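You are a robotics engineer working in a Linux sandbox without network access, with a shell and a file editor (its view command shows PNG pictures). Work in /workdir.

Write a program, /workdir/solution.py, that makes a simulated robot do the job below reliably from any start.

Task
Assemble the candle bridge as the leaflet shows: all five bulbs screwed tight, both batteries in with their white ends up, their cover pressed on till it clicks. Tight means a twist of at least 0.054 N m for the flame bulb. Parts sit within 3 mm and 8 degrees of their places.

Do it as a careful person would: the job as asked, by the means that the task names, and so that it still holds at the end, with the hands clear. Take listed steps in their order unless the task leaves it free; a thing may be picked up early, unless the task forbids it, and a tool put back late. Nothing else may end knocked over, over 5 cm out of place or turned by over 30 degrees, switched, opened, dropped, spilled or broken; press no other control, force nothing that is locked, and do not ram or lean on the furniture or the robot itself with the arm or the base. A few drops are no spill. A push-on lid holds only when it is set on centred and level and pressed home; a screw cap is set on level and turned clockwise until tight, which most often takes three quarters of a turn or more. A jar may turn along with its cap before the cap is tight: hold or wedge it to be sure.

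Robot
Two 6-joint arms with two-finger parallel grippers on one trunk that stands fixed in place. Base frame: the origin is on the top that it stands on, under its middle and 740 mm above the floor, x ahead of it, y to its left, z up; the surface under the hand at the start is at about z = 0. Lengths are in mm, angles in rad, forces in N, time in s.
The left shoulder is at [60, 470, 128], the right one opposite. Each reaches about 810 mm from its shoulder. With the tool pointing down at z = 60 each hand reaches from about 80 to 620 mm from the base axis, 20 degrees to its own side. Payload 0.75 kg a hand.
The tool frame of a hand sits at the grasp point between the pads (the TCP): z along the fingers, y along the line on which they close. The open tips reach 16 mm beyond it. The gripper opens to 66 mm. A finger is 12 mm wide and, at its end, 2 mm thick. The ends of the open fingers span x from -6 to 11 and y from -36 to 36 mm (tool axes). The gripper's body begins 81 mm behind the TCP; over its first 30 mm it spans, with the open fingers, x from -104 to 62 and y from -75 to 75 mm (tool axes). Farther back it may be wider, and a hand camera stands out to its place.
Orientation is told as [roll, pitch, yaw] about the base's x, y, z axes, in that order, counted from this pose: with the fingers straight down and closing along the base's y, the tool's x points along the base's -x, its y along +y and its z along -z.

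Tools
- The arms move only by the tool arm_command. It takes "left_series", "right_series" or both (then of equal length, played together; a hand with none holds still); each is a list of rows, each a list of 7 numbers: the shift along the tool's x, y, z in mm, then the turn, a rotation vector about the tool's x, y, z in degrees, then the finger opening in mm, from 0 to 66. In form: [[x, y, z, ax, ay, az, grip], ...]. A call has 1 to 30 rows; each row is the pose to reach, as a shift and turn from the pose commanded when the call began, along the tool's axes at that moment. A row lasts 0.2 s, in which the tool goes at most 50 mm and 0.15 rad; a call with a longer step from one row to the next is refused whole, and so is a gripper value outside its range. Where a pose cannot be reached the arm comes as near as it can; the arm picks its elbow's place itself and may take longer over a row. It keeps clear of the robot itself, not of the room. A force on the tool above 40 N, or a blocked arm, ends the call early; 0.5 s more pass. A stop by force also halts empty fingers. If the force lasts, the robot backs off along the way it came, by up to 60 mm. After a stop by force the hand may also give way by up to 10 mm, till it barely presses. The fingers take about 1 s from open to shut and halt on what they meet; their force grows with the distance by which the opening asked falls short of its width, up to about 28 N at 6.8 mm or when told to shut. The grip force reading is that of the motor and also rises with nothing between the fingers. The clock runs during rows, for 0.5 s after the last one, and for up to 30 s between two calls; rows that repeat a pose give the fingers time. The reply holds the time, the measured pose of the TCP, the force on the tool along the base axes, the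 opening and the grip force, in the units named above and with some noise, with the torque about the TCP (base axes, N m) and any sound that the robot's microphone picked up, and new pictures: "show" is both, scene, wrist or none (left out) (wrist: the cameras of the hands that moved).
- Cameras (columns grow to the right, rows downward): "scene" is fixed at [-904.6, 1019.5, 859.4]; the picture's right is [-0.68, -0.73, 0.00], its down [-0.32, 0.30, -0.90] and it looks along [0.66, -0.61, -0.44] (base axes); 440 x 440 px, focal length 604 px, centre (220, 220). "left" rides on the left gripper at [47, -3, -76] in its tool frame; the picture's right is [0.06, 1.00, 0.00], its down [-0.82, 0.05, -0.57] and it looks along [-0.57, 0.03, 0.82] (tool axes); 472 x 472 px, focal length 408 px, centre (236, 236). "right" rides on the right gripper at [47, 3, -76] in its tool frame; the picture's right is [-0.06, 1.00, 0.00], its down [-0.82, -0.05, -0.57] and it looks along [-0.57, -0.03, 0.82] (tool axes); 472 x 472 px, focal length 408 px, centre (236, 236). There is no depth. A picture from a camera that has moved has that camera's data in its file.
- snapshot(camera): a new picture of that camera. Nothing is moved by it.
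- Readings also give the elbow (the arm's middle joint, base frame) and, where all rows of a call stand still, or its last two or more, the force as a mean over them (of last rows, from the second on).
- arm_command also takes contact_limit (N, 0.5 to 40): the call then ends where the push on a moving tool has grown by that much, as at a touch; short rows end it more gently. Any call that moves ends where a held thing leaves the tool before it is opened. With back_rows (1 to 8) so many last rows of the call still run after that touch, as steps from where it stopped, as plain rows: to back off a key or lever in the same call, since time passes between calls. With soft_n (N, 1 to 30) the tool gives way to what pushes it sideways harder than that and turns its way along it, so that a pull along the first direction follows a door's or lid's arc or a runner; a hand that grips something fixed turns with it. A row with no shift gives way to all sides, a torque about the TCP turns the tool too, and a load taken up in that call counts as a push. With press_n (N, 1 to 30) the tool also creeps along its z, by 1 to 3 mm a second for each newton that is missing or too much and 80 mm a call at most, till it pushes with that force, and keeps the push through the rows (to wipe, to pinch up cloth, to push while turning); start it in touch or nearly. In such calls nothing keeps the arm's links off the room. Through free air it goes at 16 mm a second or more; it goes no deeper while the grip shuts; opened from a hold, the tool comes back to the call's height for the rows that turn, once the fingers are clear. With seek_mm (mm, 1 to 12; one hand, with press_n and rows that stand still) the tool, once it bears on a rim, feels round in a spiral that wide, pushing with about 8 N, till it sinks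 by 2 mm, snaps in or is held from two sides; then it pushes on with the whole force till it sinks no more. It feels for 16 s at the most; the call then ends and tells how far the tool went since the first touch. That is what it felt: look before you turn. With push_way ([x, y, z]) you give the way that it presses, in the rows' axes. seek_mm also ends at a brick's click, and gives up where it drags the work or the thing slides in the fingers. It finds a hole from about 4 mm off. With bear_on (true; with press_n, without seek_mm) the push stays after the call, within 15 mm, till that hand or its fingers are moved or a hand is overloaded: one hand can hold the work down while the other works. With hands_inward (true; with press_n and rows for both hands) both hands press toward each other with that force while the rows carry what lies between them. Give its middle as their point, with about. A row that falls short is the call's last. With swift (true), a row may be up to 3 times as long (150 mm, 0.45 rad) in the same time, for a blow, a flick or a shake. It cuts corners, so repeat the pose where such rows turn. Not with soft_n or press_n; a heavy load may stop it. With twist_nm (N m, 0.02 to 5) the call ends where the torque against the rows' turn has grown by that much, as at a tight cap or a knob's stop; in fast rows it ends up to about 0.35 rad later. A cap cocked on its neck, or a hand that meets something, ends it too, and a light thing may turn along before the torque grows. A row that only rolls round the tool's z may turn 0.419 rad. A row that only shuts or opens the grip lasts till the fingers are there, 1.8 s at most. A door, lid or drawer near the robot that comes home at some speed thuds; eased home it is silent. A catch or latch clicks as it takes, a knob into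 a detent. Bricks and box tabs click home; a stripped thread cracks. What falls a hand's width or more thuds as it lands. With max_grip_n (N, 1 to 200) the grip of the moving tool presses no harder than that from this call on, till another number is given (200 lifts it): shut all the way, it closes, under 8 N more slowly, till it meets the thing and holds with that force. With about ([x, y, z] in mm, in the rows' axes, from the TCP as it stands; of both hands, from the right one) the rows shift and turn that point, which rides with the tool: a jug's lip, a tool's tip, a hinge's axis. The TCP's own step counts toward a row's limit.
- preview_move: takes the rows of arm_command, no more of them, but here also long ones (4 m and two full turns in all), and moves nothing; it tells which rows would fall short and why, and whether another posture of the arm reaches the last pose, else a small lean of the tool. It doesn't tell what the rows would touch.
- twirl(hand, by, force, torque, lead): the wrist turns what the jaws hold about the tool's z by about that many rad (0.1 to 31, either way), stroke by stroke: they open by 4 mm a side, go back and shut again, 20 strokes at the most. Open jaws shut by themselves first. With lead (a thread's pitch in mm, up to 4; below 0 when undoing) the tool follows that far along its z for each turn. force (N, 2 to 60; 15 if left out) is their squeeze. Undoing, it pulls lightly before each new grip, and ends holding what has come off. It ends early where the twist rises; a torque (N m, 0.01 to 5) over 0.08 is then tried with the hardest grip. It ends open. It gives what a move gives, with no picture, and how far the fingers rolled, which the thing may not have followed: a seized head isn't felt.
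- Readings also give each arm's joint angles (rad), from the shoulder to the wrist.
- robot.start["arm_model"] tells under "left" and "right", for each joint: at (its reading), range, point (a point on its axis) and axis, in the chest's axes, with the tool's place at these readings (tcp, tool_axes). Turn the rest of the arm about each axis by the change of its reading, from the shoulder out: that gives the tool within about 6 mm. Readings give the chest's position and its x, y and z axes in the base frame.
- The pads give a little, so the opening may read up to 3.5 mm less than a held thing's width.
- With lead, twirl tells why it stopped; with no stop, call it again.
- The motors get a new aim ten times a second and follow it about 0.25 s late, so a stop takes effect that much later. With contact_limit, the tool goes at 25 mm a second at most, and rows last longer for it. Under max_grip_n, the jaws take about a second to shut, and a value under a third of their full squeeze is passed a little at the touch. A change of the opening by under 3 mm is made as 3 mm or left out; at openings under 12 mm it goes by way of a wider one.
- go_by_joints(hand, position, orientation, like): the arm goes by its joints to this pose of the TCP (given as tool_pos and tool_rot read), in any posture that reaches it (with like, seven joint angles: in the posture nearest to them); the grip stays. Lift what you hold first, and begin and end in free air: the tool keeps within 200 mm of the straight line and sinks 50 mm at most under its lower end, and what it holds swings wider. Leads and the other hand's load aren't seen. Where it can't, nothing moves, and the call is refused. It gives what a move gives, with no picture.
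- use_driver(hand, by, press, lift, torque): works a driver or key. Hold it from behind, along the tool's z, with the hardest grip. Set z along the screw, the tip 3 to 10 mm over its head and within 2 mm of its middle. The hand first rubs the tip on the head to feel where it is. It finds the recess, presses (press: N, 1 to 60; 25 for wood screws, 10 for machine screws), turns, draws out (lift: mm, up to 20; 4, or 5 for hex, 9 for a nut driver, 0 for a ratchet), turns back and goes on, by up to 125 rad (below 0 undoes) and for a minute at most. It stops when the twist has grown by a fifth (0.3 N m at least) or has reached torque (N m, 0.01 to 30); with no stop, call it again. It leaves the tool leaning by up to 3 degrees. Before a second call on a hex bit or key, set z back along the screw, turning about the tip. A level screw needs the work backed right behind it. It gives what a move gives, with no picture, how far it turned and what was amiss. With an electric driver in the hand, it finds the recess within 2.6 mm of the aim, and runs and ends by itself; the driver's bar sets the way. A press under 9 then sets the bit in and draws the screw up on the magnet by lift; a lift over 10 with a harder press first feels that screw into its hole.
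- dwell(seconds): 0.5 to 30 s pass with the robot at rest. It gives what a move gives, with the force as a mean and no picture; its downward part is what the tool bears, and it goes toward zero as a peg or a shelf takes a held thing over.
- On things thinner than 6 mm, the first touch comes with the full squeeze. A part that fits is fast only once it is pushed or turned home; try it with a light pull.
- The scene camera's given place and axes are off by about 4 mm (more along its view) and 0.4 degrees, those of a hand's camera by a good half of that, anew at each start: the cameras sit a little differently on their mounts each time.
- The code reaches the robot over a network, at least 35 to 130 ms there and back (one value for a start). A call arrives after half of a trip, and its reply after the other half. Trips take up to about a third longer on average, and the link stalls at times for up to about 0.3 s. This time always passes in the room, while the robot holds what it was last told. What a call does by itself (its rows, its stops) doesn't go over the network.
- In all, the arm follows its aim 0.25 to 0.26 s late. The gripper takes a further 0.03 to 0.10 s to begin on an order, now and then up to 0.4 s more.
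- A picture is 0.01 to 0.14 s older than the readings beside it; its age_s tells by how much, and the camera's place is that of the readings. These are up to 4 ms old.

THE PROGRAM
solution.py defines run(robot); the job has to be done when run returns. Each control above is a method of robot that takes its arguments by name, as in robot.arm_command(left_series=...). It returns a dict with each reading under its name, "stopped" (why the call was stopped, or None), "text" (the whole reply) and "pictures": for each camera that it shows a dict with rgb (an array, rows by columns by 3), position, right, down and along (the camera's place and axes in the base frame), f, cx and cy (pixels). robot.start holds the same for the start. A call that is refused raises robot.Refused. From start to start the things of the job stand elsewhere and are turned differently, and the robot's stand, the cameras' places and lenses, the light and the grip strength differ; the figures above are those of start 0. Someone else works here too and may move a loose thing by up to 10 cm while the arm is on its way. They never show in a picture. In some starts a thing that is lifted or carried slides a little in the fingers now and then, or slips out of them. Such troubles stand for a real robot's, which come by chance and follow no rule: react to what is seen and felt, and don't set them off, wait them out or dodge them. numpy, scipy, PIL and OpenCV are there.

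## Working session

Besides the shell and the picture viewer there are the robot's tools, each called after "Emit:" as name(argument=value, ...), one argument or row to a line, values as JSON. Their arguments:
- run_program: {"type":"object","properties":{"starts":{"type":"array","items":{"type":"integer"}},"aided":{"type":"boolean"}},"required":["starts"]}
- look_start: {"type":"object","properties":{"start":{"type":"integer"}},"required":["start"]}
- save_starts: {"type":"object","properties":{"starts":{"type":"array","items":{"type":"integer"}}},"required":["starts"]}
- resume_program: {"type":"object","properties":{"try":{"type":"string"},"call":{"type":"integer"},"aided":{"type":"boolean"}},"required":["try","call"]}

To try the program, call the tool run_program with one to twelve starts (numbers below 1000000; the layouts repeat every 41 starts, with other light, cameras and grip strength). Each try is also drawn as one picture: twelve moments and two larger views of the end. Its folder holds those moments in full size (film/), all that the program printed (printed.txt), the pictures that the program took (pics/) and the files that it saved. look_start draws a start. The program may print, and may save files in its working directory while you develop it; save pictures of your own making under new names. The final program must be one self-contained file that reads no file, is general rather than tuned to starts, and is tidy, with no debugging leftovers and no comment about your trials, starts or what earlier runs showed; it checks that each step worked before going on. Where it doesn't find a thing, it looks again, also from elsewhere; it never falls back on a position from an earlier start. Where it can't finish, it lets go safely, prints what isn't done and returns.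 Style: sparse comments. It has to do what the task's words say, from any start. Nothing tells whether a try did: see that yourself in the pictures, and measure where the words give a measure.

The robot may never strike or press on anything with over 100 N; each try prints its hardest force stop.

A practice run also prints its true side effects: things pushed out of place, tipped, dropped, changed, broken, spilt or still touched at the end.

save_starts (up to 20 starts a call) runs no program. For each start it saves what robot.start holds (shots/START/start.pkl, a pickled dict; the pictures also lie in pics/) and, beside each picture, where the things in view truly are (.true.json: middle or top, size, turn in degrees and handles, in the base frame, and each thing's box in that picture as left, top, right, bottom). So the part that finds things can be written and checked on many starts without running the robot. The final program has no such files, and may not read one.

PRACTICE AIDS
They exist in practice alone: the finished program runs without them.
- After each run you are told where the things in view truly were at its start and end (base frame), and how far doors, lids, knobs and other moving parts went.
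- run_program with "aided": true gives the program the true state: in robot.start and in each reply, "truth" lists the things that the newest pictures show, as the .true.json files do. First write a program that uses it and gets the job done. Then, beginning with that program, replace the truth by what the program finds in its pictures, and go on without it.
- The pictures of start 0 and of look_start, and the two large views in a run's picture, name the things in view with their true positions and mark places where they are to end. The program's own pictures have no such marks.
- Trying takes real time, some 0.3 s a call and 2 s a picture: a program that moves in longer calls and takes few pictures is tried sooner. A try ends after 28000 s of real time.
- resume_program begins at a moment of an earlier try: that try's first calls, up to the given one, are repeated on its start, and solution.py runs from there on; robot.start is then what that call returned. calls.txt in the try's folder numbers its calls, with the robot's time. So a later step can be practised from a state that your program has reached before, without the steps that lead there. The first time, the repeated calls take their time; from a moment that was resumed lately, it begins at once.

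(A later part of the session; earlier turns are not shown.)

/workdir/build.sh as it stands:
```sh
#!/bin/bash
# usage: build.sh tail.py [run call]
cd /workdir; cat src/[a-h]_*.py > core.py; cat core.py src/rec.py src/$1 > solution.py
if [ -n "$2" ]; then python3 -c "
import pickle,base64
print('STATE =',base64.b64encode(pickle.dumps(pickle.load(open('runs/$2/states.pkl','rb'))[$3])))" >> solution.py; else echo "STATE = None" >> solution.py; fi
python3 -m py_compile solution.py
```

```bash
cd /workdir; sed -n 1680,2080p tidy.py
```

```text
        wish = world.bridge @ slot.pose @ arm.grasp.at(spin)
        if slot.part is BULB and not arm.grasp.lean:
            start = plan_strokes(world, arm, slot)[0]
            wish = wish if start is None else start

        def over(height):
            return raised(tool_for(arm, world.bridge @ slot.pose, wish[:3, :3]), height)

        high = next((h for h in (42, 34, 26) if strain(arm, over(slot.entry + h)) < strain(arm, over(slot.entry)) + 1), 20)
        self.travel(arm, arm.joints_for(over(slot.entry + high)), rest=1, show='wrist')
        self.refit(arm)
        stalls = []
        for aside in TRIES:
            arm.move(over(slot.entry + 16), 5, .7, show='wrist')
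            self.refit(arm)
            T = shifted(over(0), np.r_[aside, 0])
            if Gauge(world, world.surroundings(), arm.width + 6).gap(T) < -3.5:
                raise Trouble('the part has turned in the hand')
            if self.enter(arm, slot, T, stalls):
                return T
            arm.move(raised(arm.tool, 28), 5, 0)
        raise Trouble('the %s does not go in' % slot.part.name)

    def enter(self, arm, slot, T, stalls):
        """Ease the held part into its slot; tells whether it went in, rather than stop short or give way in the fingers."""
        hold, needed = arm.hold, 1.5 if slot.part is BULB else 6
        if slot.part is BULB and arm.grasp.lean and stalls:
            needed = np.clip(np.median(stalls) + 3.2, -1, needed)
        tip = apply(hold, (0, 0, -slot.part.half))
        for height in (10, 5):
            arm.nudge(raised(T, slot.entry + height), tip)
        for depth, doubt in ((4.5, 1.5), (8, 0), (12, 0)):
            error = arm.nudge(raised(T, slot.entry - depth), tip, learn=0)
            if error[2] > 5.5 or depth - error[2] > needed + doubt:
                break
        if depth - error[2] < needed:
            stalls.append(depth - error[2])
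            return False
        self.refit_load(arm.picture())
        if angle(arm.hold[:3, 2], hold[:3, 2]) > 8 * DEG or norm(arm.hold[:3, 3] - hold[:3, 3]) > 4:
            return False
        arm.hold = hold
        return True

    @staticmethod
    def lower(arm, slot, T):
        """Follow the part down to its seat in steps that limit the push; where it binds, sway the wrist."""
        height = arm.tool[2, 3] - T[2, 3]
        for _ in range(12):
            arm.move(raised(T, max(height - 11, -3)), 4, 0)
            height, last = arm.tool[2, 3] - T[2, 3], height
            if height < 2.5 or (last - height < 2 and height < 6):
                return
            if last - height < 2:
                arm.send(arm.pushing(arm.q, 5) + SWAY / 2)
        raise Trouble('the %s is stuck' % slot.part.name)

    def press(self, arm, T):
        """Work the cover down over its neck with a swaying wrist, then push harder and harder till it clicks."""
        def push(force, sway):
            height = arm.tool[2, 3] - T[2, 3]
            q = arm.joints_for(raised(T, np.clip(height, 0, 8)), arm.q)
            if q is None or height < -6 or not arm.send(arm.pushing(q, force) + SWAY * sway):
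                raise Trouble('the cover did not click')

        arm.move(raised(T, 15), 4, 0)
        arm.nudge(raised(T, 10), apply(arm.hold, (0, 0, -COVER.half)), learn=0)
        for force, sway in ((5, .3), (7, .6), (7, .9), (8, 1.2), (8, 1.5)):
            if arm.tool[2, 3] - T[2, 3] > 3.2:
                push(force, sway)
        for force in range(11, 36, 3):
            if 'snap' not in arm.heard:
                push(force, .3)
        if 'snap' not in arm.heard:
            raise Trouble('the cover did not click')

    def turn_in(self, arm, slot, turn):
        """Turn the bulb clockwise, and reckon how far down that takes it."""
        arm.roll(turn)
        self.world.seated[slot] = raised(slot.pose, max(self.world.proud(slot) - turn * PITCH / (2 * PI), 0))

    def start_thread(self, arm, slot):
        """Give the bulb its first turn, if it is held in line with the wrist."""
        if not arm.grasp.lean and norm(arm.hold[:2, 3]) < 1.6 and arm.hold[2, 2] < -np.cos(2.5 * DEG):
            arm.send([arm.pushing(arm.q, 2)])
            self.turn_in(arm, slot, min(plan_strokes(self.world, arm, slot)[1], 3.2))

    def screw(self, arm, slot):
        """Turn the bulb stroke by stroke till the fingers slip on it under a twist well above the one asked for."""
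        world = self.world
        if plan_strokes(world, arm, slot)[2] == np.inf:
            arm = min(self.arms, key=lambda other: plan_strokes(world, other, slot)[2])
        self.take_turn(arm)
        for _ in range(14):
            T, length, _ = plan_strokes(world, arm, slot)
            if T is None:
                raise Trouble('no hand can turn the bulb')
            arm.opening = BULB_OPENING
            if norm(difference(arm.tool, T)[:2]) > 5 or arm.tool[2, 2] > -.997:
                self.travel(arm, arm.joints_for(raised(T, 38)), rest=1, show='wrist')
                self.refit_bridge(arm.picture())
                arm.move(raised(plan_strokes(world, arm, slot)[0], 10), 5)
            arm.roll(arm.chain.sign * (arm.joints_for(T)[5] - arm.q[5]), show='wrist')
            self.refit_bridge(arm.picture())
            T = pose(apply(world.bridge, slot.pose[:3, 3]) + UP * 6.5, T[:3, :3])
            for _ in range(4):
                error = difference(arm.tool, T)
                if norm(error[:2]) < 1 and abs(error[2]) < 2.5:
                    break
                arm.nudge(T, (0, 0, 5))
            arm.grip(0, SQUEEZE[BULB])
            if abs(arm.width - 17.4) > 2:
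                arm.grip(BULB_OPENING)
                arm.move(raised(arm.tool, 38), 6, show='wrist')
                self.inspect(arm, slot)
                raise Trouble('the bulb was missed')
            arm.send([arm.pushing(arm.q, 1.5)])
            twists, turned, width = [0.], 0., arm.width
            while turned < length - .1 and not is_tight(twists) and arm.width > width - 1.2:
                turn = min(length - turned, 1.4 if twists[-1] < .085 and world.proud(slot) > .8 else .25)
                self.turn_in(arm, slot, turn)
                twists.append(arm.twist)
                turned += turn
            arm.grip(BULB_OPENING)
            if is_tight(twists):
                world.seated[slot] = slot.pose
                arm.move(raised(arm.tool, 38), 6, show='wrist')
                return arm
        raise Trouble('the bulb does not get tight')

    def height_of(self, slot, picture):
        """How far above its seat the slot's part is seen to be, or None if it is not seen there."""
        world, part, camera = self.world, slot.part, picture.camera
        T = world.bridge @ slot.pose
        solids = seen_from(camera, world.body, world.bridge)
        names = np.array(['any'] + [name for _, name in solids])[picture.paint(solids)[0]]
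        covered = picture.mask(moved(inv(camera) @ T, part.solids)) & ~np.isin(names, ['hole'] + [name for _, name in part.solids])
        hidden = picture.hidden | grown(covered, 2)
        fit = best_fit(part.body, T, [(picture, camera, hidden)], [.6, .6, 6, .02, .02, .02], [raised(T, z) for z in (0, 5, 12)], enough=.6)
        total, count = filling(picture, part.body, fit.pose, hidden)
        return fit.pose[2, 3] - T[2, 3] if fit.score > .3 and total > .3 * count else None

    def measure(self, arm, slot):
        """The lowest height at which the slot's part is seen, if need be from several sides, or None."""
        heights = []
        for yaw in (None, 0, 1.3, -1.3):
            picture = arm.picture() if yaw is None else self.look(arm, apply(self.world.bridge, slot.pose[:3, 3]), 170, yaw, -.1)
            self.refit_bridge(picture)
            height = self.height_of(slot, picture)
            if height is not None:
                heights.append(height)
                if height < SEATED:
                    break
        return min(heights, default=None)

    def inspect(self, arm, slot):
        """Make sure that the slot's part is there. Gives its height above its seat."""
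        height = self.measure(arm, slot)
        if height is None:
            del self.world.seated[slot]
            self.world.leads.append((slot.part, apply(self.world.bridge, slot.pose[:3, 3])))
            raise Trouble('the %s is not in its place' % slot.part.name)
        return height

    def reseat(self, arm, slot, height):
        """Take hold again of a part that was left too high, and work it down."""
        seat = self.world.bridge @ slot.pose
        _, spin, opening = Site(self.world, arm, raised(seat, height), slot, 35).best(arm.grasp)
        if spin is not None:
            T, arm.opening = seat @ arm.grasp.at(spin), opening
            self.travel(arm, arm.joints_for(raised(T, height + 35)))
            arm.move(raised(T, height), 4)
            arm.grip(0, SQUEEZE[slot.part])
            self.lower(arm, slot, T)
            self.release(arm)

    def haul(self):
        """Move the bridge to where both hands reach all of it, if that gains enough."""
        world = self.world
        arm, G, path, goal = plan_haul(world, self.arms)
        if awkwardness(goal) > awkwardness(world.bridge) - 2:
            return
        self.hauls += 1
        self.take_turn(arm)
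        arm.opening = 66.
        before = world.bridge
        self.travel(arm, arm.joints_for(raised(before @ G, OVER_POSTS)), rest=1, show='wrist')
        self.refit_bridge(arm.picture())
        if norm(difference(world.bridge, before) * [1, 1, 1, 0, 0, 150]) > 8:
            raise Trouble('the bridge has been moved')
        arm.move(raised(world.bridge @ G, 28), 8, show='wrist')
        self.refit_bridge(arm.picture())
        T = world.bridge @ G
        arm.move(raised(T, 12), 5)
        arm.move(T, 4)
        arm.grip(0, 200)
        if abs(arm.width - 51.5) > 3:
            raise Trouble('the bridge was missed')
        G, world.bridge_lost = inv(world.bridge) @ arm.tool, True
        joints = [arm.joints_for(P @ G) for P in path]
        arm.follow([q for q in joints if q is not None], 0)
        arm.move(raised(goal @ G, -1), 3, 0)
        arm.grip(66)
        world.bridge, world.bridge_lost = goal, False
        arm.move(raised(arm.tool, OVER_POSTS), 10, show='wrist')
        self.refit_bridge(arm.picture())


# ----------------------------------------------------------------- the job

class Builder(Handler):
    """Works through the leaflet and copes with what goes wrong."""

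    def survey(self):
        pictures = self.calibrate()
        for arm in self.arms[::-1]:
            pictures += self.sweep(arm)
        self.find_furniture(pictures)
        discover(self.world, pictures)

    def nearest_arm(self, place):
        return self.arms[int(place[1] < 0)]

    def scan(self, part, place, distance=310, yaw=0., tilt=.3):
        with contextlib.suppress(Trouble):
            picture = self.look(self.nearest_arm(place), (place[0], place[1], 10), distance, yaw, tilt, margin=30)
            self.check(picture, part)
            self.recent = self.recent[-3:] + [picture]

    def follow_leads(self):
        """Look round the places where parts went missing; one that was lost over its slot may have fallen into it."""
        world = self.world
        while world.leads:
            part, place = world.leads.pop()
            self.recent = []
            for yaw, distance in ((0, 310), (1.2, 340), (-1.2, 340), (.4, 420)):
                if world.missing(part):
                    self.scan(part, place, distance, yaw)
            for slot in SLOTS:
                below = norm((apply(world.bridge, slot.pose[:3, 3]) - place)[:2]) < 22
                if below and slot.part is part and part is not COVER and slot not in world.seated and world.missing(part):
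                    height = self.measure(self.nearest_arm(place), slot)
                    if height is not None and height < THREAD + 2:
                        world.seated[slot] = raised(slot.pose, height)
        self.recent = []

    def search(self, part):
        """Look over the whole table till one more part of this kind is clearly seen."""
        known, yaw = list(self.world.things), (.7, -.7, 0, 1.4, -1.4)[self.searches % 5]
        self.searches += 1
        sides = (1, -1) if part in (COLLAR, SLEEVE) else (-1, 1)
        for side, (x, y) in itertools.product(sides, SWEEP + ((40, 260), (110, 40), (280, 30), (430, 40), (600, 300))):
            if not any(thing.part is part and thing.score > CLEARLY and thing not in known for thing in self.world.things):
                self.scan(part, (x, side * y), 310, yaw * side, .2)
        self.recent = []

    def find_bridge(self):
        world = self.world
        for yaw, arm in itertools.product((0, 1, -1), self.arms[::-1]):
            picture = self.look(arm, apply(world.bridge, (0, 0, 50)), 360, yaw, .15, margin=40)
            seen = self.sight_bridge(picture)
            if seen is not None:
                T = picture.camera @ seen
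                world.bridge, world.bridge_lost = pose(T[:3, 3] * [1, 1, 0], rz(heading(T[:, 0]))), False
                return
        raise Trouble('the bridge was not found')

    def withdraw(self, arm):
        """Take the hand up into free air, letting go first of anything but a loose part."""
        if arm.held is not None and not arm.grasp.fits(arm.width, 5):
            self.world.leads.append((arm.held.part, arm.tool[:3, 3]))
            arm.held = None
        if arm.held is None and arm.opening == 0:
            arm.relax()
            arm.grip(min(arm.width + 10, 66))
        for way, rise in itertools.product((UP, UP + arm.outward() / 2), (90, 60, 40, 20)):
            with contextlib.suppress(Trouble):
                if arm.tool[2, 3] < 200:
                    arm.move(shifted(arm.tool, way * rise), 8)
                break

    def put_away(self, arm):
        """Put what the hand holds down in a free place."""
        for aslant in (False, True) if arm.held is not None else ():
            for sites in resting_sites(self.world, arm.held, arm, aslant):
                site = min(sites, key=lambda s: s.best(arm.grasp)[0])
                if site.best(arm.grasp)[0] < np.inf:
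                    return self.lay_down(site)

    def tidy_up(self):
        """Bring the hands and the knowledge of the table back in order."""
        for arm in self.arms:
            self.withdraw(arm)
        if self.world.bridge_lost:
            self.find_bridge()
        else:
            for arm in self.arms:
                self.put_away(arm)
        self.follow_leads()

    def choose(self, slot):
        """A plan that fills the slot, or else one that prepares for it."""
        world = self.world
        targets = [Seat(world, arm, slot) for arm in self.arms]
        wanted = sum(other.part is slot.part and other not in world.seated for other in SLOTS)
        things = sorted((thing for thing in world.things if thing.part is slot.part), key=lambda thing: thing.score)[-wanted:]
        in_the_way = [thing for thing in things if (abs(apply(inv(world.bridge), thing.at)[:2] - (0, POST_Y)) < (225, 115)).all()]
        for group in (in_the_way, things):
            best = None
            for thing in group:
                best = plan_transfer(thing, sources(world, thing, self.arms, thing.pose), targets, best.cost if best else np.inf) or best
            for thing in group if best is None else [best.thing] * int(best.cost > 15):
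                plan = plan_staging(world, thing, self.arms, targets, best.cost if best else np.inf)
                if plan:
                    return plan, False
            if best:
                return best, True
        if not things or world.missing(slot.part):
            self.search(slot.part)
        else:
            world.lose(things[0])
        raise Trouble('no %s can be taken' % slot.part.name)

    def place(self, arm, slot):
        """Put the held part in its slot and let go."""
        T = self.insert(arm, slot)
        if slot.part is COVER:
            self.press(arm, T)
        elif slot.part is not BULB:
            self.lower(arm, slot, T)
        self.world.seated[slot], arm.held = raised(slot.pose, THREAD * (slot.part is BULB)), None
        if slot.part is BULB:
            self.start_thread(arm, slot)
        self.release(arm, 35 * (slot.part is not BULB or arm.grasp.lean != 0))

    def fit(self, slot):
        """Take one step toward filling the slot; tells whether it is done."""
        if slot not in self.world.seated:
            if self.worker.held is None:
                plan, direct = self.choose(slot)
                self.worker = plan.target.arm
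                self.pick(plan)
                if not direct:
                    self.lay_down(plan.target)
                    return False
            self.place(self.worker, slot)
        if slot.part is BULB:
            self.worker = self.screw(self.worker, slot)
        height = self.inspect(self.worker, slot)
        if height > SEATED and slot.part not in (COVER, BULB):
            self.reseat(self.worker, slot, height)
            height = self.inspect(self.worker, slot)
        if height > SEATED + 2:
            raise Trouble('the %s sits too high' % slot.part.name)
        return True

    def persist(self, step, tries):
        """Repeat a step till it tells that it is done, putting things in order after each mishap."""
        for _ in range(tries):
            try:
                if self.trouble:
                    self.tidy_up()
                self.trouble = None
                if step() is not False:
                    return
            except Trouble as trouble:
                self.trouble = trouble
        raise self.trouble or Trouble('no headway')

    def assemble(self):
        world = self.world
        self.persist(self.survey, 2)
        for slot in SLOTS:
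            if awkwardness(world.bridge) > 4.5 and self.hauls < 6 and not any(other.part is BULB for other in world.seated):
                with contextlib.suppress(Trouble):
                    self.persist(self.haul, 3)
            self.persist(lambda: self.fit(slot), 20)
            self.done.append(slot)

    def finish(self):
        """Let go of everything and take the hands clear."""
        for step in (self.withdraw, self.put_away, self.park):
            for arm in self.arms:
                with contextlib.suppress(Trouble):
                    step(arm)


def run(robot):
    builder = Builder(robot)
    try:
        builder.assemble()
    except Trouble as trouble:
        print('Stopped: %s.' % trouble)
    finally:
        builder.finish()
        left = collections.Counter(slot.part.name for slot in SLOTS if slot not in builder.done)
        print('Not fitted: %s.' % ', '.join('%s (%d)' % item for item in left.items()) if left else 'The candle bridge is assembled.')
```

```bash
cd /workdir; ls start0/pics runs/049_start468 | head -40; ls runs/049_start468/pics | head -20; cat t64.py
```

```text
runs/049_start468:
calls.txt
dbg.txt
film
film.png
log.pkl
peek_01_pick.png
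peek_02_pick.png
peek_03_pick.png
peek_04_bridge.png
pics
printed.txt
solution.py
states.pkl

start0/pics:
000_left.json
000_left.png
000_right.json
000_right.png
000_scene.json
000_scene.png
000_left.json
000_left.png
000_right.json
000_right.png
000_scene.json
000_scene.png
002_left.json
002_left.png
004_left.json
004_left.png
006_left.json
006_left.png
007_left.json
007_left.png
009_left.json
009_left.png
010_left.json
010_left.png
012_left.json
012_left.png
from st import *
import sys
d=sys.argv[1]; L=load(d); ims=[]
for a in sys.argv[2:]:
    i=int(a); o=L[i][2]; p=list(o['pictures'].values())[0]; im=np.ascontiguousarray(np.asarray(p['rgb'])[:,:,::-1]); cv2.putText(im,a,(5,25),0,.8,(0,255,255),2); ims.append(im)
while len(ims)%3: ims.append(ims[0]*0)
cv2.imwrite('v.png',np.vstack([np.hstack(ims[k:k+3]) for k in range(0,len(ims),3)]))
```

View /workdir/start0/pics/000_scene.png

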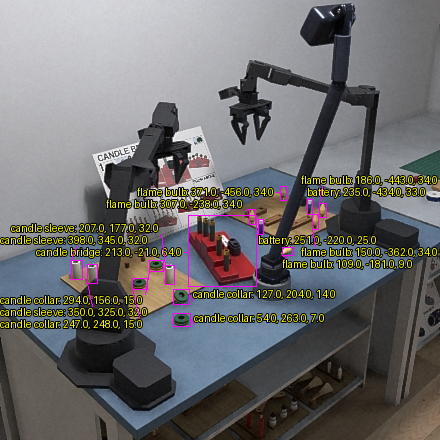

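```bash
cd /workdir; python3 - <<'E'
import cv2,glob,numpy as np
best=[]
for d in ['runs/049_start468','runs/049_start470','runs/049_start471','runs/049_start472']:
  for f in sorted(glob.glob(d+'/pics/0[0-6]*_[lr]*.png')):
    im=cv2.imread(f); w=(im.min(2)>150)&(im.max(2)-im.min(2)<25)
    best.append((w.mean(),f))
best.sort(reverse=True); print(best[:6])
ims=[cv2.imread(f) for _,f in best[:6]]
cv2.imwrite('v.png',np.vstack([np.hstack(ims[:3]),np.hstack(ims[3:])]))
E
ls v | head; ls pics | head
```

```text
[(np.float64(0.2696109235851767), 'runs/049_start472/pics/041_left.png'), (np.float64(0.24690282964665325), 'runs/049_start468/pics/042_left.png'), (np.float64(0.23811404768744612), 'runs/049_start468/pics/000_left.png'), (np.float64(0.22847242171789717), 'runs/049_start471/pics/000_left.png'), (np.float64(0.22710338264866417), 'runs/049_start471/pics/010_left.png'), (np.float64(0.22138932777937376), 'runs/049_start470/pics/000_left.png')]
a.png
m.png
```

View /workdir/v.png

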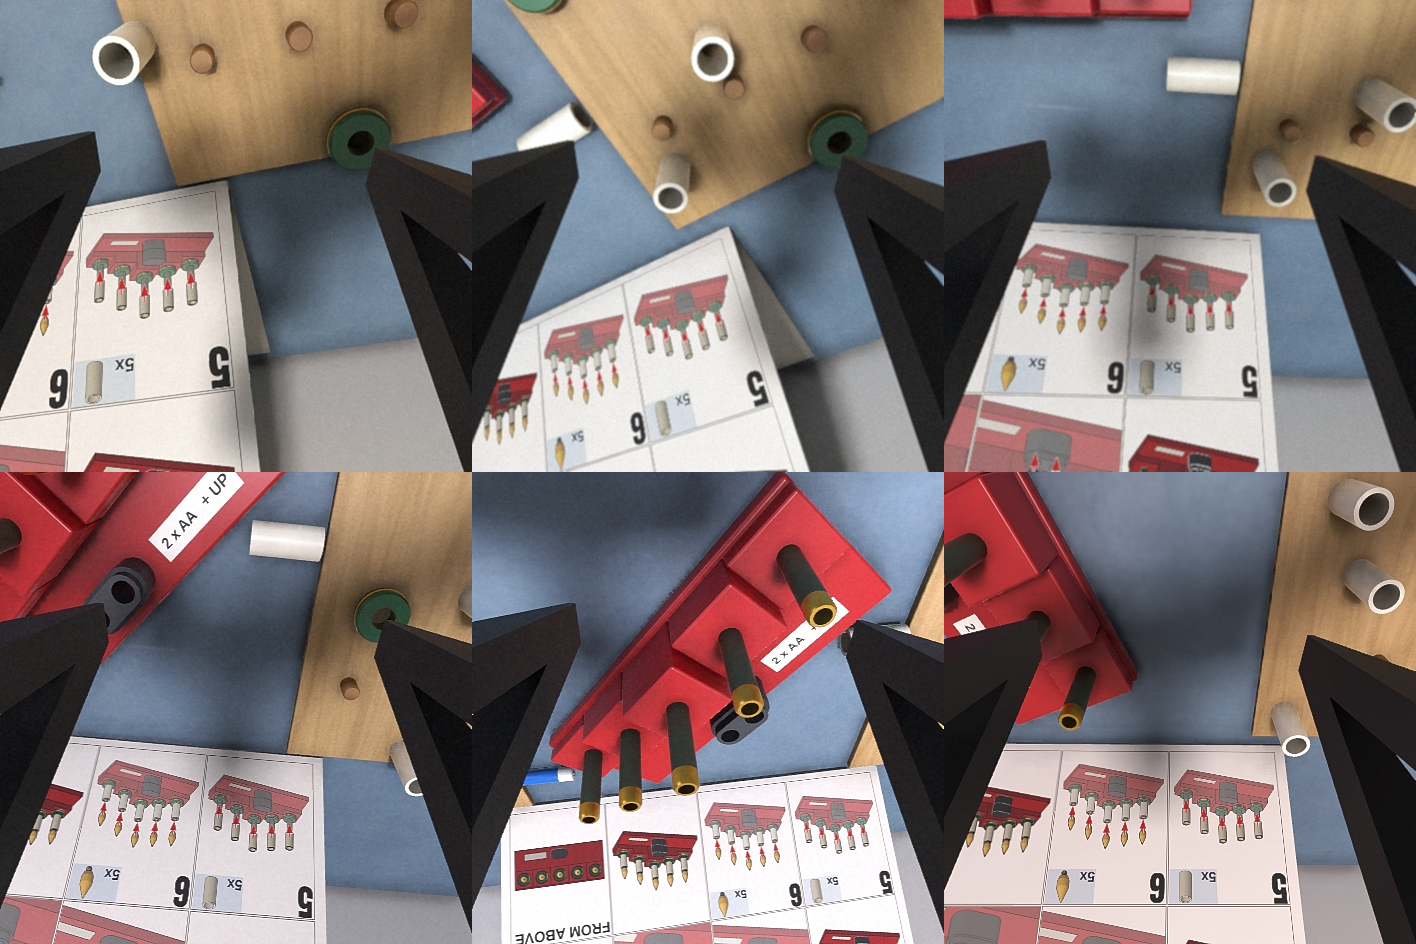

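```bash
cd /workdir; ./build.sh x_all.py; cat src/x_all.py; df -h /workdir | tail -1; free -m | head -2
```

```text
_run = run
def run(robot): session(robot, _run)
/dev/vda        252G   20G   62G  25% /
               total        used        free      shared  buff/cache   available
Mem:            3984         394        2863          13         984        3590
```

Emit:
run_program(
  starts=[502,508,510,511,512,514,515,516,517,519],
)

```text
start 502: the program ran to its end; ended at 1268 s after 652 calls; force stops 0; side effects: none; picture: runs/050_start502/film.png
truly, at the start (base frame, mm): candle bridge middle [222.0, -8.0, 64.0], turned 145.0 degrees; candle collar middle [31.0, 172.0, 7.0], turned 110.0 degrees; candle sleeve middle [324.0, 137.0, 11.0], turned 177.0 degrees; candle collar middle [34.0, 335.0, 7.0], turned -143.0 degrees; candle sleeve middle [244.0, 233.0, 32.0], turned -39.0 degrees; candle collar middle [98.0, 234.0, 7.0], turned -9.0 degrees; candle sleeve middle [416.0, 293.0, 32.0], turned 29.0 degrees; candle collar middle [296.0, 361.0, 15.0], turned -75.0 degrees; candle sleeve middle [386.0, 245.0, 32.0], turned -95.0 degrees; candle collar middle [342.0, 435.0, 13.0], turned 103.0 degrees; candle sleeve middle [396.0, 342.0, 32.0], turned -4.0 degrees; battery middle [354.0, -410.0, 33.0], turned -144.0 degrees; battery middle [275.0, -391.0, 33.0], turned 116.0 degrees; flame bulb middle [172.0, -288.0, 34.0], turned 0.0 degrees; flame bulb middle [125.0, -173.0, 26.0], turned -174.0 degrees; flame bulb middle [132.0, -219.0, 34.0], turned -25.0 degrees
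truly, at the end (base frame, mm): candle bridge middle [230.0, -33.0, 64.0], turned -167.0 degrees; candle collar middle [345.0, -38.0, 37.0], turned -149.0 degrees; candle sleeve middle [236.0, -62.0, 103.0], turned -14.0 degrees; candle collar middle [236.0, -62.0, 73.0], turned 69.0 degrees; candle sleeve middle [346.0, -38.0, 67.0], turned 104.0 degrees; candle collar middle [182.0, -74.0, 55.0], turned 165.0 degrees; candle sleeve middle [182.0, -75.0, 85.0], turned -29.0 degrees; candle collar middle [291.0, -50.0, 55.0], turned 94.0 degrees; candle sleeve middle [292.0, -50.0, 85.0], turned -179.0 degrees; candle collar middle [128.0, -86.0, 37.0], turned -67.0 degrees; candle sleeve middle [128.0, -87.0, 67.0], turned -40.0 degrees; flame bulb middle [346.0, -38.0, 109.0], turned 73.0 degrees; flame bulb middle [291.0, -50.0, 127.0], turned -9.0 degrees; flame bulb middle [127.0, -87.0, 109.0], turned -78.0 degrees; flame bulb middle [237.0, -62.0, 145.0], turned -1.0 degrees; battery cover middle [222.0, 2.0, 56.0], turned -168.0 degrees
The candle bridge is assembled.

start 508: the program ran to its end; ended at 1373 s after 689 calls; force stops 0; side effects: none; picture: runs/050_start508/film.png
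truly, at the start (base frame, mm): candle bridge middle [235.0, -45.0, 64.0], turned 130.0 degrees; candle collar middle [195.0, 165.0, 15.0], turned -90.0 degrees; candle sleeve middle [404.0, 416.0, 11.0], turned -180.0 degrees; candle sleeve middle [356.0, 371.0, 32.0], turned 31.0 degrees; candle collar middle [138.0, 305.0, 15.0], turned -69.0 degrees; candle sleeve middle [393.0, 206.0, 32.0], turned 45.0 degrees; candle collar middle [263.0, 181.0, 15.0], turned -156.0 degrees; candle sleeve middle [386.0, 152.0, 32.0], turned -64.0 degrees; candle collar middle [214.0, 278.0, 15.0], turned -124.0 degrees; candle sleeve middle [330.0, 200.0, 32.0], turned 89.0 degrees; flame bulb middle [159.0, -258.0, 34.0], turned -156.0 degrees; flame bulb middle [150.0, -317.0, 34.0], turned -33.0 degrees; flame bulb middle [120.0, -302.0, 9.0], turned -7.0 degrees; flame bulb middle [257.0, -480.0, 34.0], turned 78.0 degrees; flame bulb middle [334.0, -173.0, 9.0], turned 166.0 degrees; battery cover middle [341.0, -439.0, 22.0], turned -94.0 degrees
truly, at the end (base frame, mm): candle bridge middle [235.0, -39.0, 64.0], turned -163.0 degrees; candle collar middle [351.0, -35.0, 37.0], turned 52.0 degrees; candle sleeve middle [243.0, -68.0, 103.0], turned 82.0 degrees; candle collar middle [190.0, -84.0, 55.0], turned -95.0 degrees; candle sleeve middle [297.0, -51.0, 85.0], turned -141.0 degrees; candle collar middle [244.0, -68.0, 73.0], turned 104.0 degrees; candle sleeve middle [137.0, -101.0, 67.0], turned -16.0 degrees; candle collar middle [137.0, -101.0, 37.0], turned 129.0 degrees; candle sleeve middle [351.0, -34.0, 67.0], turned -70.0 degrees; candle collar middle [297.0, -50.0, 55.0], turned 143.0 degrees; candle sleeve middle [190.0, -84.0, 85.0], turned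 148.0 degrees; flame bulb middle [351.0, -34.0, 109.0], turned -139.0 degrees; flame bulb middle [297.0, -51.0, 127.0], turned -58.0 degrees; flame bulb middle [190.0, -84.0, 127.0], turned -138.0 degrees; flame bulb middle [137.0, -100.0, 109.0], turned -2.0 degrees; flame bulb middle [244.0, -67.0, 145.0], turned -75.0 degrees
The candle bridge is assembled.

start 510: the program ran to its end; ended at 1364 s after 675 calls; force stops 0; side effects: none; picture: runs/050_start510/film.png
truly, at the start (base frame, mm): candle bridge middle [283.0, -58.0, 64.0], turned -150.0 degrees; candle collar middle [156.0, 360.0, 11.0], turned -165.0 degrees; candle sleeve middle [461.0, 292.0, 32.0], turned -170.0 degrees; candle collar middle [239.0, 339.0, 15.0], turned -31.0 degrees; candle collar middle [172.0, 153.0, 15.0], turned 105.0 degrees; candle sleeve middle [420.0, 345.0, 32.0], turned 142.0 degrees; candle collar middle [304.0, 163.0, 15.0], turned -149.0 degrees; candle sleeve middle [448.0, 202.0, 32.0], turned -41.0 degrees; candle sleeve middle [284.0, 389.0, 32.0], turned -5.0 degrees; battery middle [354.0, -414.0, 33.0], turned -119.0 degrees; battery middle [290.0, -241.0, 33.0], turned -157.0 degrees; flame bulb middle [241.0, -244.0, 34.0], turned 9.0 degrees; flame bulb middle [195.0, -397.0, 34.0], turned 66.0 degrees; flame bulb middle [430.0, -303.0, 34.0], turned 92.0 degrees; flame bulb middle [277.0, -458.0, 34.0], turned -68.0 degrees; battery cover middle [405.0, -496.0, 21.0], turned 95.0 degrees
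truly, at the end (base frame, mm): candle bridge middle [239.0, -31.0, 64.0], turned -165.0 degrees; candle collar middle [247.0, -61.0, 73.0], turned 20.0 degrees; candle collar middle [193.0, -75.0, 55.0], turned 151.0 degrees; candle sleeve middle [193.0, -75.0, 85.0], turned -93.0 degrees; candle collar middle [356.0, -32.0, 37.0], turned -170.0 degrees; candle sleeve middle [301.0, -46.0, 85.0], turned 90.0 degrees; candle sleeve middle [355.0, -32.0, 67.0], turned -82.0 degrees; candle collar middle [301.0, -46.0, 55.0], turned 53.0 degrees; candle sleeve middle [248.0, -60.0, 103.0], turned 142.0 degrees; flame bulb middle [193.0, -75.0, 127.0], turned 60.0 degrees; flame bulb middle [247.0, -60.0, 145.0], turned 78.0 degrees; flame bulb middle [355.0, -31.0, 109.0], turned 124.0 degrees; flame bulb middle [301.0, -46.0, 127.0], turned -29.0 degrees; battery cover middle [230.0, 3.0, 56.0], turned 15.0 degrees; parts board middle [330.0, -360.0, 12.0], turned -90.0 degrees; parts board middle [313.0, 272.0, 12.0], turned -94.0 degrees
The candle bridge is assembled.

start 511: the program ran to its end; ended at 1344 s after 688 calls; force stops 0; side effects: none; picture: runs/050_start511/film.png
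truly, at the start (base frame, mm): candle bridge middle [361.0, -43.0, 64.0], turned 24.0 degrees; candle collar middle [262.0, 200.0, 15.0], turned 20.0 degrees; candle sleeve middle [379.0, 231.0, 32.0], turned 1.0 degrees; candle collar middle [292.0, 324.0, 15.0], turned 132.0 degrees; candle sleeve middle [507.0, 309.0, 32.0], turned 67.0 degrees; candle collar middle [236.0, 417.0, 15.0], turned 89.0 degrees; candle sleeve middle [501.0, 195.0, 32.0], turned 79.0 degrees; candle collar middle [369.0, 304.0, 15.0], turned -17.0 degrees; candle sleeve middle [329.0, 209.0, 32.0], turned -9.0 degrees; candle collar middle [463.0, 435.0, 13.0], turned -76.0 degrees; candle sleeve middle [398.0, 457.0, 11.0], turned -178.0 degrees; battery middle [512.0, -351.0, 33.0], turned -75.0 degrees; flame bulb middle [288.0, -392.0, 34.0], turned -4.0 degrees; flame bulb middle [218.0, -239.0, 26.0], turned -31.0 degrees; flame bulb middle [264.0, -198.0, 34.0], turned 45.0 degrees; flame bulb middle [349.0, -361.0, 34.0], turned 110.0 degrees
truly, at the end (base frame, mm): candle bridge middle [244.0, -75.0, 64.0], turned 24.0 degrees; candle collar middle [283.0, -25.0, 55.0], turned -130.0 degrees; candle sleeve middle [283.0, -25.0, 85.0], turned -27.0 degrees; candle collar middle [334.0, -2.0, 37.0], turned -125.0 degrees; candle sleeve middle [129.0, -93.0, 67.0], turned -18.0 degrees; candle collar middle [232.0, -48.0, 73.0], turned -152.0 degrees; candle sleeve middle [334.0, -3.0, 67.0], turned 19.0 degrees; candle collar middle [129.0, -92.0, 37.0], turned 66.0 degrees; candle sleeve middle [181.0, -70.0, 85.0], turned -83.0 degrees; candle collar middle [181.0, -70.0, 55.0], turned 125.0 degrees; candle sleeve middle [231.0, -48.0, 103.0], turned 28.0 degrees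; flame bulb middle [283.0, -25.0, 127.0], turned -16.0 degrees; flame bulb middle [180.0, -70.0, 127.0], turned -32.0 degrees; flame bulb middle [129.0, -92.0, 109.0], turned -38.0 degrees; flame bulb middle [334.0, -3.0, 109.0], turned 153.0 degrees; flame bulb middle [232.0, -47.0, 145.0], turned 149.0 degrees
The candle bridge is assembled.

start 512: the program ran to its end; ended at 1326 s after 682 calls; force stops 0; side effects: none; picture: runs/050_start512/film.png
truly, at the start (base frame, mm): candle bridge middle [361.0, 3.0, 64.0], turned 138.0 degrees; candle collar middle [176.0, 198.0, 7.0], turned -157.0 degrees; candle sleeve middle [513.0, 274.0, 32.0], turned 135.0 degrees; candle collar middle [234.0, 389.0, 15.0], turned -47.0 degrees; candle sleeve middle [370.0, 284.0, 32.0], turned -11.0 degrees; candle collar middle [295.0, 365.0, 15.0], turned -90.0 degrees; candle sleeve middle [501.0, 322.0, 32.0], turned -143.0 degrees; candle collar middle [387.0, 219.0, 15.0], turned -116.0 degrees; candle sleeve middle [350.0, 389.0, 32.0], turned -21.0 degrees; candle collar middle [533.0, 403.0, 14.0], turned 99.0 degrees; candle sleeve middle [342.0, 142.0, 11.0], turned -1.0 degrees; battery middle [480.0, -150.0, 7.0], turned 179.0 degrees; battery middle [337.0, -186.0, 33.0], turned -79.0 degrees; flame bulb middle [267.0, -173.0, 26.0], turned -46.0 degrees; flame bulb middle [255.0, -290.0, 34.0], turned -160.0 degrees; flame bulb middle [220.0, -337.0, 26.0], turned -119.0 degrees
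truly, at the end (base frame, mm): candle bridge middle [244.0, -29.0, 64.0], turned -166.0 degrees; candle collar middle [359.0, -31.0, 37.0], turned -85.0 degrees; candle sleeve middle [305.0, -45.0, 85.0], turned 94.0 degrees; candle collar middle [251.0, -59.0, 73.0], turned 85.0 degrees; candle collar middle [305.0, -45.0, 55.0], turned 66.0 degrees; candle sleeve middle [142.0, -86.0, 67.0], turned 171.0 degrees; candle collar middle [142.0, -86.0, 37.0], turned 26.0 degrees; candle sleeve middle [197.0, -72.0, 85.0], turned 139.0 degrees; candle collar middle [197.0, -72.0, 55.0], turned 69.0 degrees; candle sleeve middle [251.0, -58.0, 103.0], turned 71.0 degrees; flame bulb middle [359.0, -31.0, 109.0], turned -49.0 degrees; flame bulb middle [305.0, -45.0, 127.0], turned -134.0 degrees; flame bulb middle [196.0, -72.0, 127.0], turned -2.0 degrees; flame bulb middle [142.0, -85.0, 109.0], turned -32.0 degrees; battery cover middle [235.0, 6.0, 56.0], turned 13.0 degrees; parts board middle [380.0, -310.0, 12.0], turned -90.0 degrees
The candle bridge is assembled.

start 514: the program ran to its end; ended at 1285 s after 655 calls; force stops 0; side effects: none; picture: runs/050_start514/film.png
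truly, at the start (base frame, mm): candle bridge middle [341.0, -55.0, 64.0], turned -175.0 degrees; candle collar middle [240.0, 437.0, 12.0], turned -160.0 degrees; candle sleeve middle [500.0, 251.0, 32.0], turned -128.0 degrees; candle collar middle [288.0, 242.0, 15.0], turned 162.0 degrees; candle sleeve middle [346.0, 408.0, 32.0], turned 151.0 degrees; candle collar middle [216.0, 239.0, 11.0], turned -70.0 degrees; candle sleeve middle [342.0, 237.0, 32.0], turned 68.0 degrees; candle collar middle [308.0, 167.0, 14.0], turned -11.0 degrees; candle sleeve middle [560.0, 413.0, 11.0], turned 92.0 degrees; candle collar middle [513.0, 329.0, 15.0], turned -23.0 degrees; candle sleeve middle [439.0, 359.0, 32.0], turned 166.0 degrees; battery middle [463.0, -383.0, 33.0], turned -57.0 degrees; battery middle [500.0, -364.0, 33.0], turned 44.0 degrees; flame bulb middle [293.0, -387.0, 34.0], turned -32.0 degrees; flame bulb middle [260.0, -261.0, 34.0], turned 173.0 degrees; flame bulb middle [282.0, -163.0, 26.0], turned -175.0 degrees
truly, at the end (base frame, mm): candle bridge middle [241.0, -31.0, 64.0], turned -165.0 degrees; candle collar middle [195.0, -74.0, 55.0], turned 38.0 degrees; candle sleeve middle [358.0, -32.0, 67.0], turned 180.0 degrees; candle collar middle [140.0, -88.0, 37.0], turned -52.0 degrees; candle sleeve middle [303.0, -46.0, 85.0], turned -27.0 degrees; candle collar middle [303.0, -46.0, 55.0], turned 143.0 degrees; candle sleeve middle [141.0, -89.0, 67.0], turned 17.0 degrees; candle collar middle [357.0, -31.0, 37.0], turned 91.0 degrees; candle sleeve middle [249.0, -60.0, 103.0], turned 160.0 degrees; candle collar middle [249.0, -61.0, 73.0], turned -100.0 degrees; candle sleeve middle [195.0, -75.0, 85.0], turned 59.0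 degrees; flame bulb middle [249.0, -60.0, 145.0], turned -74.0 degrees; flame bulb middle [195.0, -74.0, 127.0], turned -144.0 degrees; flame bulb middle [357.0, -32.0, 109.0], turned -164.0 degrees; flame bulb middle [141.0, -89.0, 109.0], turned -11.0 degrees; flame bulb middle [303.0, -46.0, 127.0], turned 118.0 degrees
The candle bridge is assembled.

start 515: the program ran to its end; ended at 1356 s after 665 calls; force stops 0; side effects: none; picture: runs/050_start515/film.png
truly, at the start (base frame, mm): candle bridge middle [194.0, -63.0, 64.0], turned 58.0 degrees; candle collar middle [187.0, 203.0, 15.0], turned -80.0 degrees; candle sleeve middle [379.0, 127.0, 32.0], turned -87.0 degrees; candle collar middle [193.0, 271.0, 15.0], turned -45.0 degrees; candle sleeve middle [329.0, 171.0, 32.0], turned 19.0 degrees; candle collar middle [16.0, 343.0, 7.0], turned -83.0 degrees; candle collar middle [392.0, 270.0, 15.0], turned -154.0 degrees; candle sleeve middle [247.0, 304.0, 32.0], turned 103.0 degrees; candle sleeve middle [401.0, 198.0, 32.0], turned 28.0 degrees; battery middle [230.0, -307.0, 33.0], turned -125.0 degrees; battery middle [390.0, -425.0, 33.0], turned 78.0 degrees; flame bulb middle [101.0, -274.0, 9.0], turned -78.0 degrees; flame bulb middle [173.0, -313.0, 34.0], turned 55.0 degrees; flame bulb middle [186.0, -452.0, 34.0], turned -156.0 degrees; flame bulb middle [296.0, -368.0, 34.0], turned -5.0 degrees; flame bulb middle [337.0, -389.0, 34.0], turned 176.0 degrees
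truly, at the end (base frame, mm): candle bridge middle [252.0, -90.0, 64.0], turned 16.0 degrees; candle collar middle [352.0, -32.0, 37.0], turned 69.0 degrees; candle sleeve middle [352.0, -31.0, 67.0], turned -89.0 degrees; candle collar middle [298.0, -46.0, 55.0], turned -138.0 degrees; candle sleeve middle [190.0, -77.0, 85.0], turned -30.0 degrees; candle collar middle [244.0, -62.0, 73.0], turned 156.0 degrees; candle sleeve middle [243.0, -61.0, 103.0], turned -101.0 degrees; candle collar middle [135.0, -91.0, 37.0], turned -155.0 degrees; candle sleeve middle [298.0, -46.0, 85.0], turned -135.0 degrees; candle collar middle [190.0, -76.0, 55.0], turned 56.0 degrees; candle sleeve middle [136.0, -92.0, 67.0], turned -11.0 degrees; flame bulb middle [244.0, -61.0, 145.0], turned -174.0 degrees; flame bulb middle [190.0, -76.0, 127.0], turned 86.0 degrees; flame bulb middle [298.0, -46.0, 127.0], turned -25.0 degrees; flame bulb middle [352.0, -31.0, 109.0], turned -66.0 degrees; flame bulb middle [136.0, -91.0, 109.0], turned 101.0 degrees
The candle bridge is assembled.

start 516: the program ran to its end; ended at 1349 s after 651 calls; force stops 0; side effects: none; picture: runs/050_start516/film.png
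truly, at the start (base frame, mm): candle bridge middle [233.0, -11.0, 64.0], turned -155.0 degrees; candle collar middle [66.0, 267.0, 7.0], turned -163.0 degrees; candle sleeve middle [408.0, 338.0, 32.0], turned 10.0 degrees; candle collar middle [196.0, 171.0, 15.0], turned 150.0 degrees; candle sleeve middle [328.0, 381.0, 32.0], turned -5.0 degrees; candle collar middle [126.0, 323.0, 13.0], turned -79.0 degrees; candle sleeve middle [326.0, 326.0, 32.0], turned 44.0 degrees; candle collar middle [269.0, 323.0, 15.0], turned 178.0 degrees; candle sleeve middle [271.0, 468.0, 11.0], turned 0.0 degrees; candle sleeve middle [379.0, 266.0, 32.0], turned -28.0 degrees; battery middle [408.0, -412.0, 33.0], turned 175.0 degrees; battery middle [399.0, -332.0, 33.0], turned -10.0 degrees; flame bulb middle [194.0, -489.0, 9.0], turned 8.0 degrees; flame bulb middle [180.0, -199.0, 34.0], turned 39.0 degrees; flame bulb middle [246.0, -421.0, 34.0], turned -130.0 degrees; flame bulb middle [347.0, -425.0, 34.0], turned 172.0 degrees
truly, at the end (base frame, mm): candle bridge middle [232.0, -24.0, 64.0], turned -166.0 degrees; candle collar middle [293.0, -39.0, 55.0], turned -15.0 degrees; candle collar middle [348.0, -25.0, 37.0], turned -144.0 degrees; candle sleeve middle [185.0, -67.0, 85.0], turned 77.0 degrees; candle collar middle [186.0, -67.0, 55.0], turned 10.0 degrees; candle sleeve middle [293.0, -39.0, 85.0], turned -177.0 degrees; candle collar middle [131.0, -80.0, 37.0], turned -68.0 degrees; candle sleeve middle [240.0, -53.0, 103.0], turned -164.0 degrees; candle collar middle [239.0, -53.0, 73.0], turned 167.0 degrees; candle sleeve middle [131.0, -80.0, 67.0], turned -92.0 degrees; flame bulb middle [240.0, -53.0, 145.0], turned -20.0 degrees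; flame bulb middle [131.0, -81.0, 109.0], turned -1.0 degrees; flame bulb middle [185.0, -67.0, 127.0], turned -11.0 degrees; battery cover middle [223.0, 11.0, 56.0], turned -166.0 degrees; parts board middle [280.0, -310.0, 12.0], turned -90.0 degrees; parts board middle [280.0, 300.0, 12.0], turned -90.0 degrees
The candle bridge is assembled.

start 517: the program ran to its end; ended at 1271 s after 657 calls; force stops 0; side effects: none; picture: runs/050_start517/film.png
truly, at the start (base frame, mm): candle bridge middle [351.0, -58.0, 64.0], turned 169.0 degrees; candle collar middle [233.0, 337.0, 15.0], turned 87.0 degrees; candle sleeve middle [308.0, 258.0, 32.0], turned 121.0 degrees; candle collar middle [144.0, 210.0, 7.0], turned -125.0 degrees; candle sleeve middle [504.0, 327.0, 32.0], turned 31.0 degrees; candle collar middle [232.0, 392.0, 15.0], turned 169.0 degrees; candle sleeve middle [423.0, 291.0, 32.0], turned 135.0 degrees; candle collar middle [377.0, 421.0, 15.0], turned 13.0 degrees; candle sleeve middle [524.0, 418.0, 32.0], turned -148.0 degrees; candle collar middle [380.0, 210.0, 15.0], turned -56.0 degrees; candle sleeve middle [516.0, 246.0, 32.0], turned -56.0 degrees; battery middle [320.0, -274.0, 33.0], turned -169.0 degrees; flame bulb middle [168.0, -344.0, 9.0], turned 89.0 degrees; flame bulb middle [491.0, -240.0, 34.0], turned 171.0 degrees; flame bulb middle [424.0, -387.0, 34.0], turned -10.0 degrees; battery cover middle [486.0, -321.0, 22.0], turned 23.0 degrees
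truly, at the end (base frame, mm): candle bridge middle [244.0, -30.0, 64.0], turned -165.0 degrees; candle collar middle [198.0, -73.0, 55.0], turned -74.0 degrees; candle sleeve middle [252.0, -59.0, 103.0], turned -65.0 degrees; candle collar middle [359.0, -30.0, 37.0], turned 11.0 degrees; candle sleeve middle [143.0, -87.0, 67.0], turned -52.0 degrees; candle collar middle [252.0, -59.0, 73.0], turned -17.0 degrees; candle sleeve middle [197.0, -73.0, 85.0], turned 92.0 degrees; candle collar middle [306.0, -45.0, 55.0], turned 81.0 degrees; candle sleeve middle [359.0, -30.0, 67.0], turned 140.0 degrees; candle collar middle [143.0, -87.0, 37.0], turned -16.0 degrees; candle sleeve middle [306.0, -44.0, 85.0], turned -90.0 degrees; flame bulb middle [306.0, -44.0, 127.0], turned 110.0 degrees; flame bulb middle [197.0, -73.0, 127.0], turned -126.0 degrees; flame bulb middle [252.0, -59.0, 145.0], turned 163.0 degrees; flame bulb middle [143.0, -87.0, 109.0], turned 9.0 degrees; flame bulb middle [360.0, -30.0, 109.0], turned 18.0 degrees
The candle bridge is assembled.

start 519: the program ran to its end; ended at 1265 s after 635 calls; force stops 0; side effects: none; picture: runs/050_start519/film.png
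truly, at the start (base frame, mm): candle bridge middle [337.0, -59.0, 64.0], turned -54.0 degrees; candle collar middle [159.0, 257.0, 11.0], turned 75.0 degrees; candle sleeve middle [346.0, 426.0, 11.0], turned 177.0 degrees; candle collar middle [201.0, 174.0, 15.0], turned 7.0 degrees; candle sleeve middle [418.0, 205.0, 32.0], turned -89.0 degrees; candle sleeve middle [458.0, 192.0, 32.0], turned 104.0 degrees; candle collar middle [347.0, 135.0, 15.0], turned -163.0 degrees; candle sleeve middle [430.0, 366.0, 32.0], turned 31.0 degrees; candle collar middle [296.0, 220.0, 15.0], turned 87.0 degrees; candle sleeve middle [430.0, 150.0, 32.0], turned -91.0 degrees; battery middle [439.0, -469.0, 33.0], turned 27.0 degrees; battery middle [296.0, -279.0, 33.0], turned 141.0 degrees; flame bulb middle [191.0, -294.0, 34.0], turned -177.0 degrees; flame bulb middle [205.0, -249.0, 34.0], turned 18.0 degrees; flame bulb middle [153.0, -363.0, 26.0], turned 178.0 degrees; flame bulb middle [404.0, -537.0, 9.0], turned -179.0 degrees
truly, at the end (base frame, mm): candle bridge middle [244.0, -92.0, 64.0], turned 14.0 degrees; candle collar middle [291.0, -50.0, 55.0], turned -27.0 degrees; candle sleeve middle [237.0, -63.0, 103.0], turned -57.0 degrees; candle collar middle [346.0, -36.0, 37.0], turned 86.0 degrees; candle sleeve middle [129.0, -90.0, 67.0], turned -132.0 degrees; candle collar middle [237.0, -63.0, 73.0], turned 33.0 degrees; candle sleeve middle [291.0, -50.0, 85.0], turned 80.0 degrees; candle collar middle [183.0, -76.0, 55.0], turned 82.0 degrees; candle sleeve middle [346.0, -36.0, 67.0], turned -18.0 degrees; candle collar middle [129.0, -90.0, 37.0], turned 23.0 degrees; candle sleeve middle [183.0, -76.0, 85.0], turned 178.0 degrees;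 flame bulb middle [182.0, -76.0, 127.0], turned -176.0 degrees; flame bulb middle [346.0, -36.0, 109.0], turned -15.0 degrees; flame bulb middle [237.0, -63.0, 145.0], turned -34.0 degrees; flame bulb middle [291.0, -49.0, 127.0], turned -142.0 degrees; flame bulb middle [128.0, -89.0, 109.0], turned -102.0 degrees
The candle bridge is assembled.
```

```bash
cd /workdir; python3 rep.py 050 | grep -v " load \| down \| at \[\|NOTE route [3-8]\." | cut -c1-170 | head -70
```

```text
== runs/050_start502 slots 18 real 1279.98 cpu 186.74 things 18
== runs/050_start508 slots 18 real 1346.35 cpu 194.47 things 18
  67 [2 cover] gone cover [ 341.78 -437.8 21.8 ] 0.0
  68 [2 cover] new cover [ 398.65 -443.65 21.41] 1.0 0.92
  71 [2 cover] TROUBLE the cover is not where it was pick
== runs/050_start510 slots 18 real 1329.55 cpu 184.43 things 18
  92 [2 cover] TROUBLE the cover did not click press
  208 [7 collar] STOP left left hand out of reach, approached as far as the arm can row 2 (row 2: the arm would meet the robot's body; short by 3.0 mm and 0.0 rad) [3.
  209 [7 collar] TROUBLE left hand out of reach, approached as far as the arm can nudge
== runs/050_start511 slots 18 real 1309.1 cpu 188.61 things 18
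== runs/050_start512 slots 18 real 1297.18 cpu 187.36 things 18
  100 [3 collar] gone collar [389.07 212.21 14.94] 0.0
  103 [3 collar] TROUBLE the collar is not where it was pick
  105 [3 collar] new collar [316.41 266.56 14.37] 1.0 0.9
== runs/050_start514 slots 18 real 1238.39 cpu 167.94 things 18
  180 [7 collar] TROUBLE no collar can be taken choose
  182 [7 collar] new collar [513.85 327.62 13.74] 1.0 0.91
== runs/050_start515 slots 18 real 1366.94 cpu 197.87 things 18
== runs/050_start516 slots 18 real 1318.37 cpu 188.14 things 18
== runs/050_start517 slots 18 real 1222.42 cpu 172.08 things 18
== runs/050_start519 slots 18 real 1237.31 cpu 170.92 things 18
  407 [17 bulb] TROUBLE the bulb is not where it was pick
  409 [17 bulb] new bulb [ 163.76 -364.41 25.72] 1.0 0.7
```

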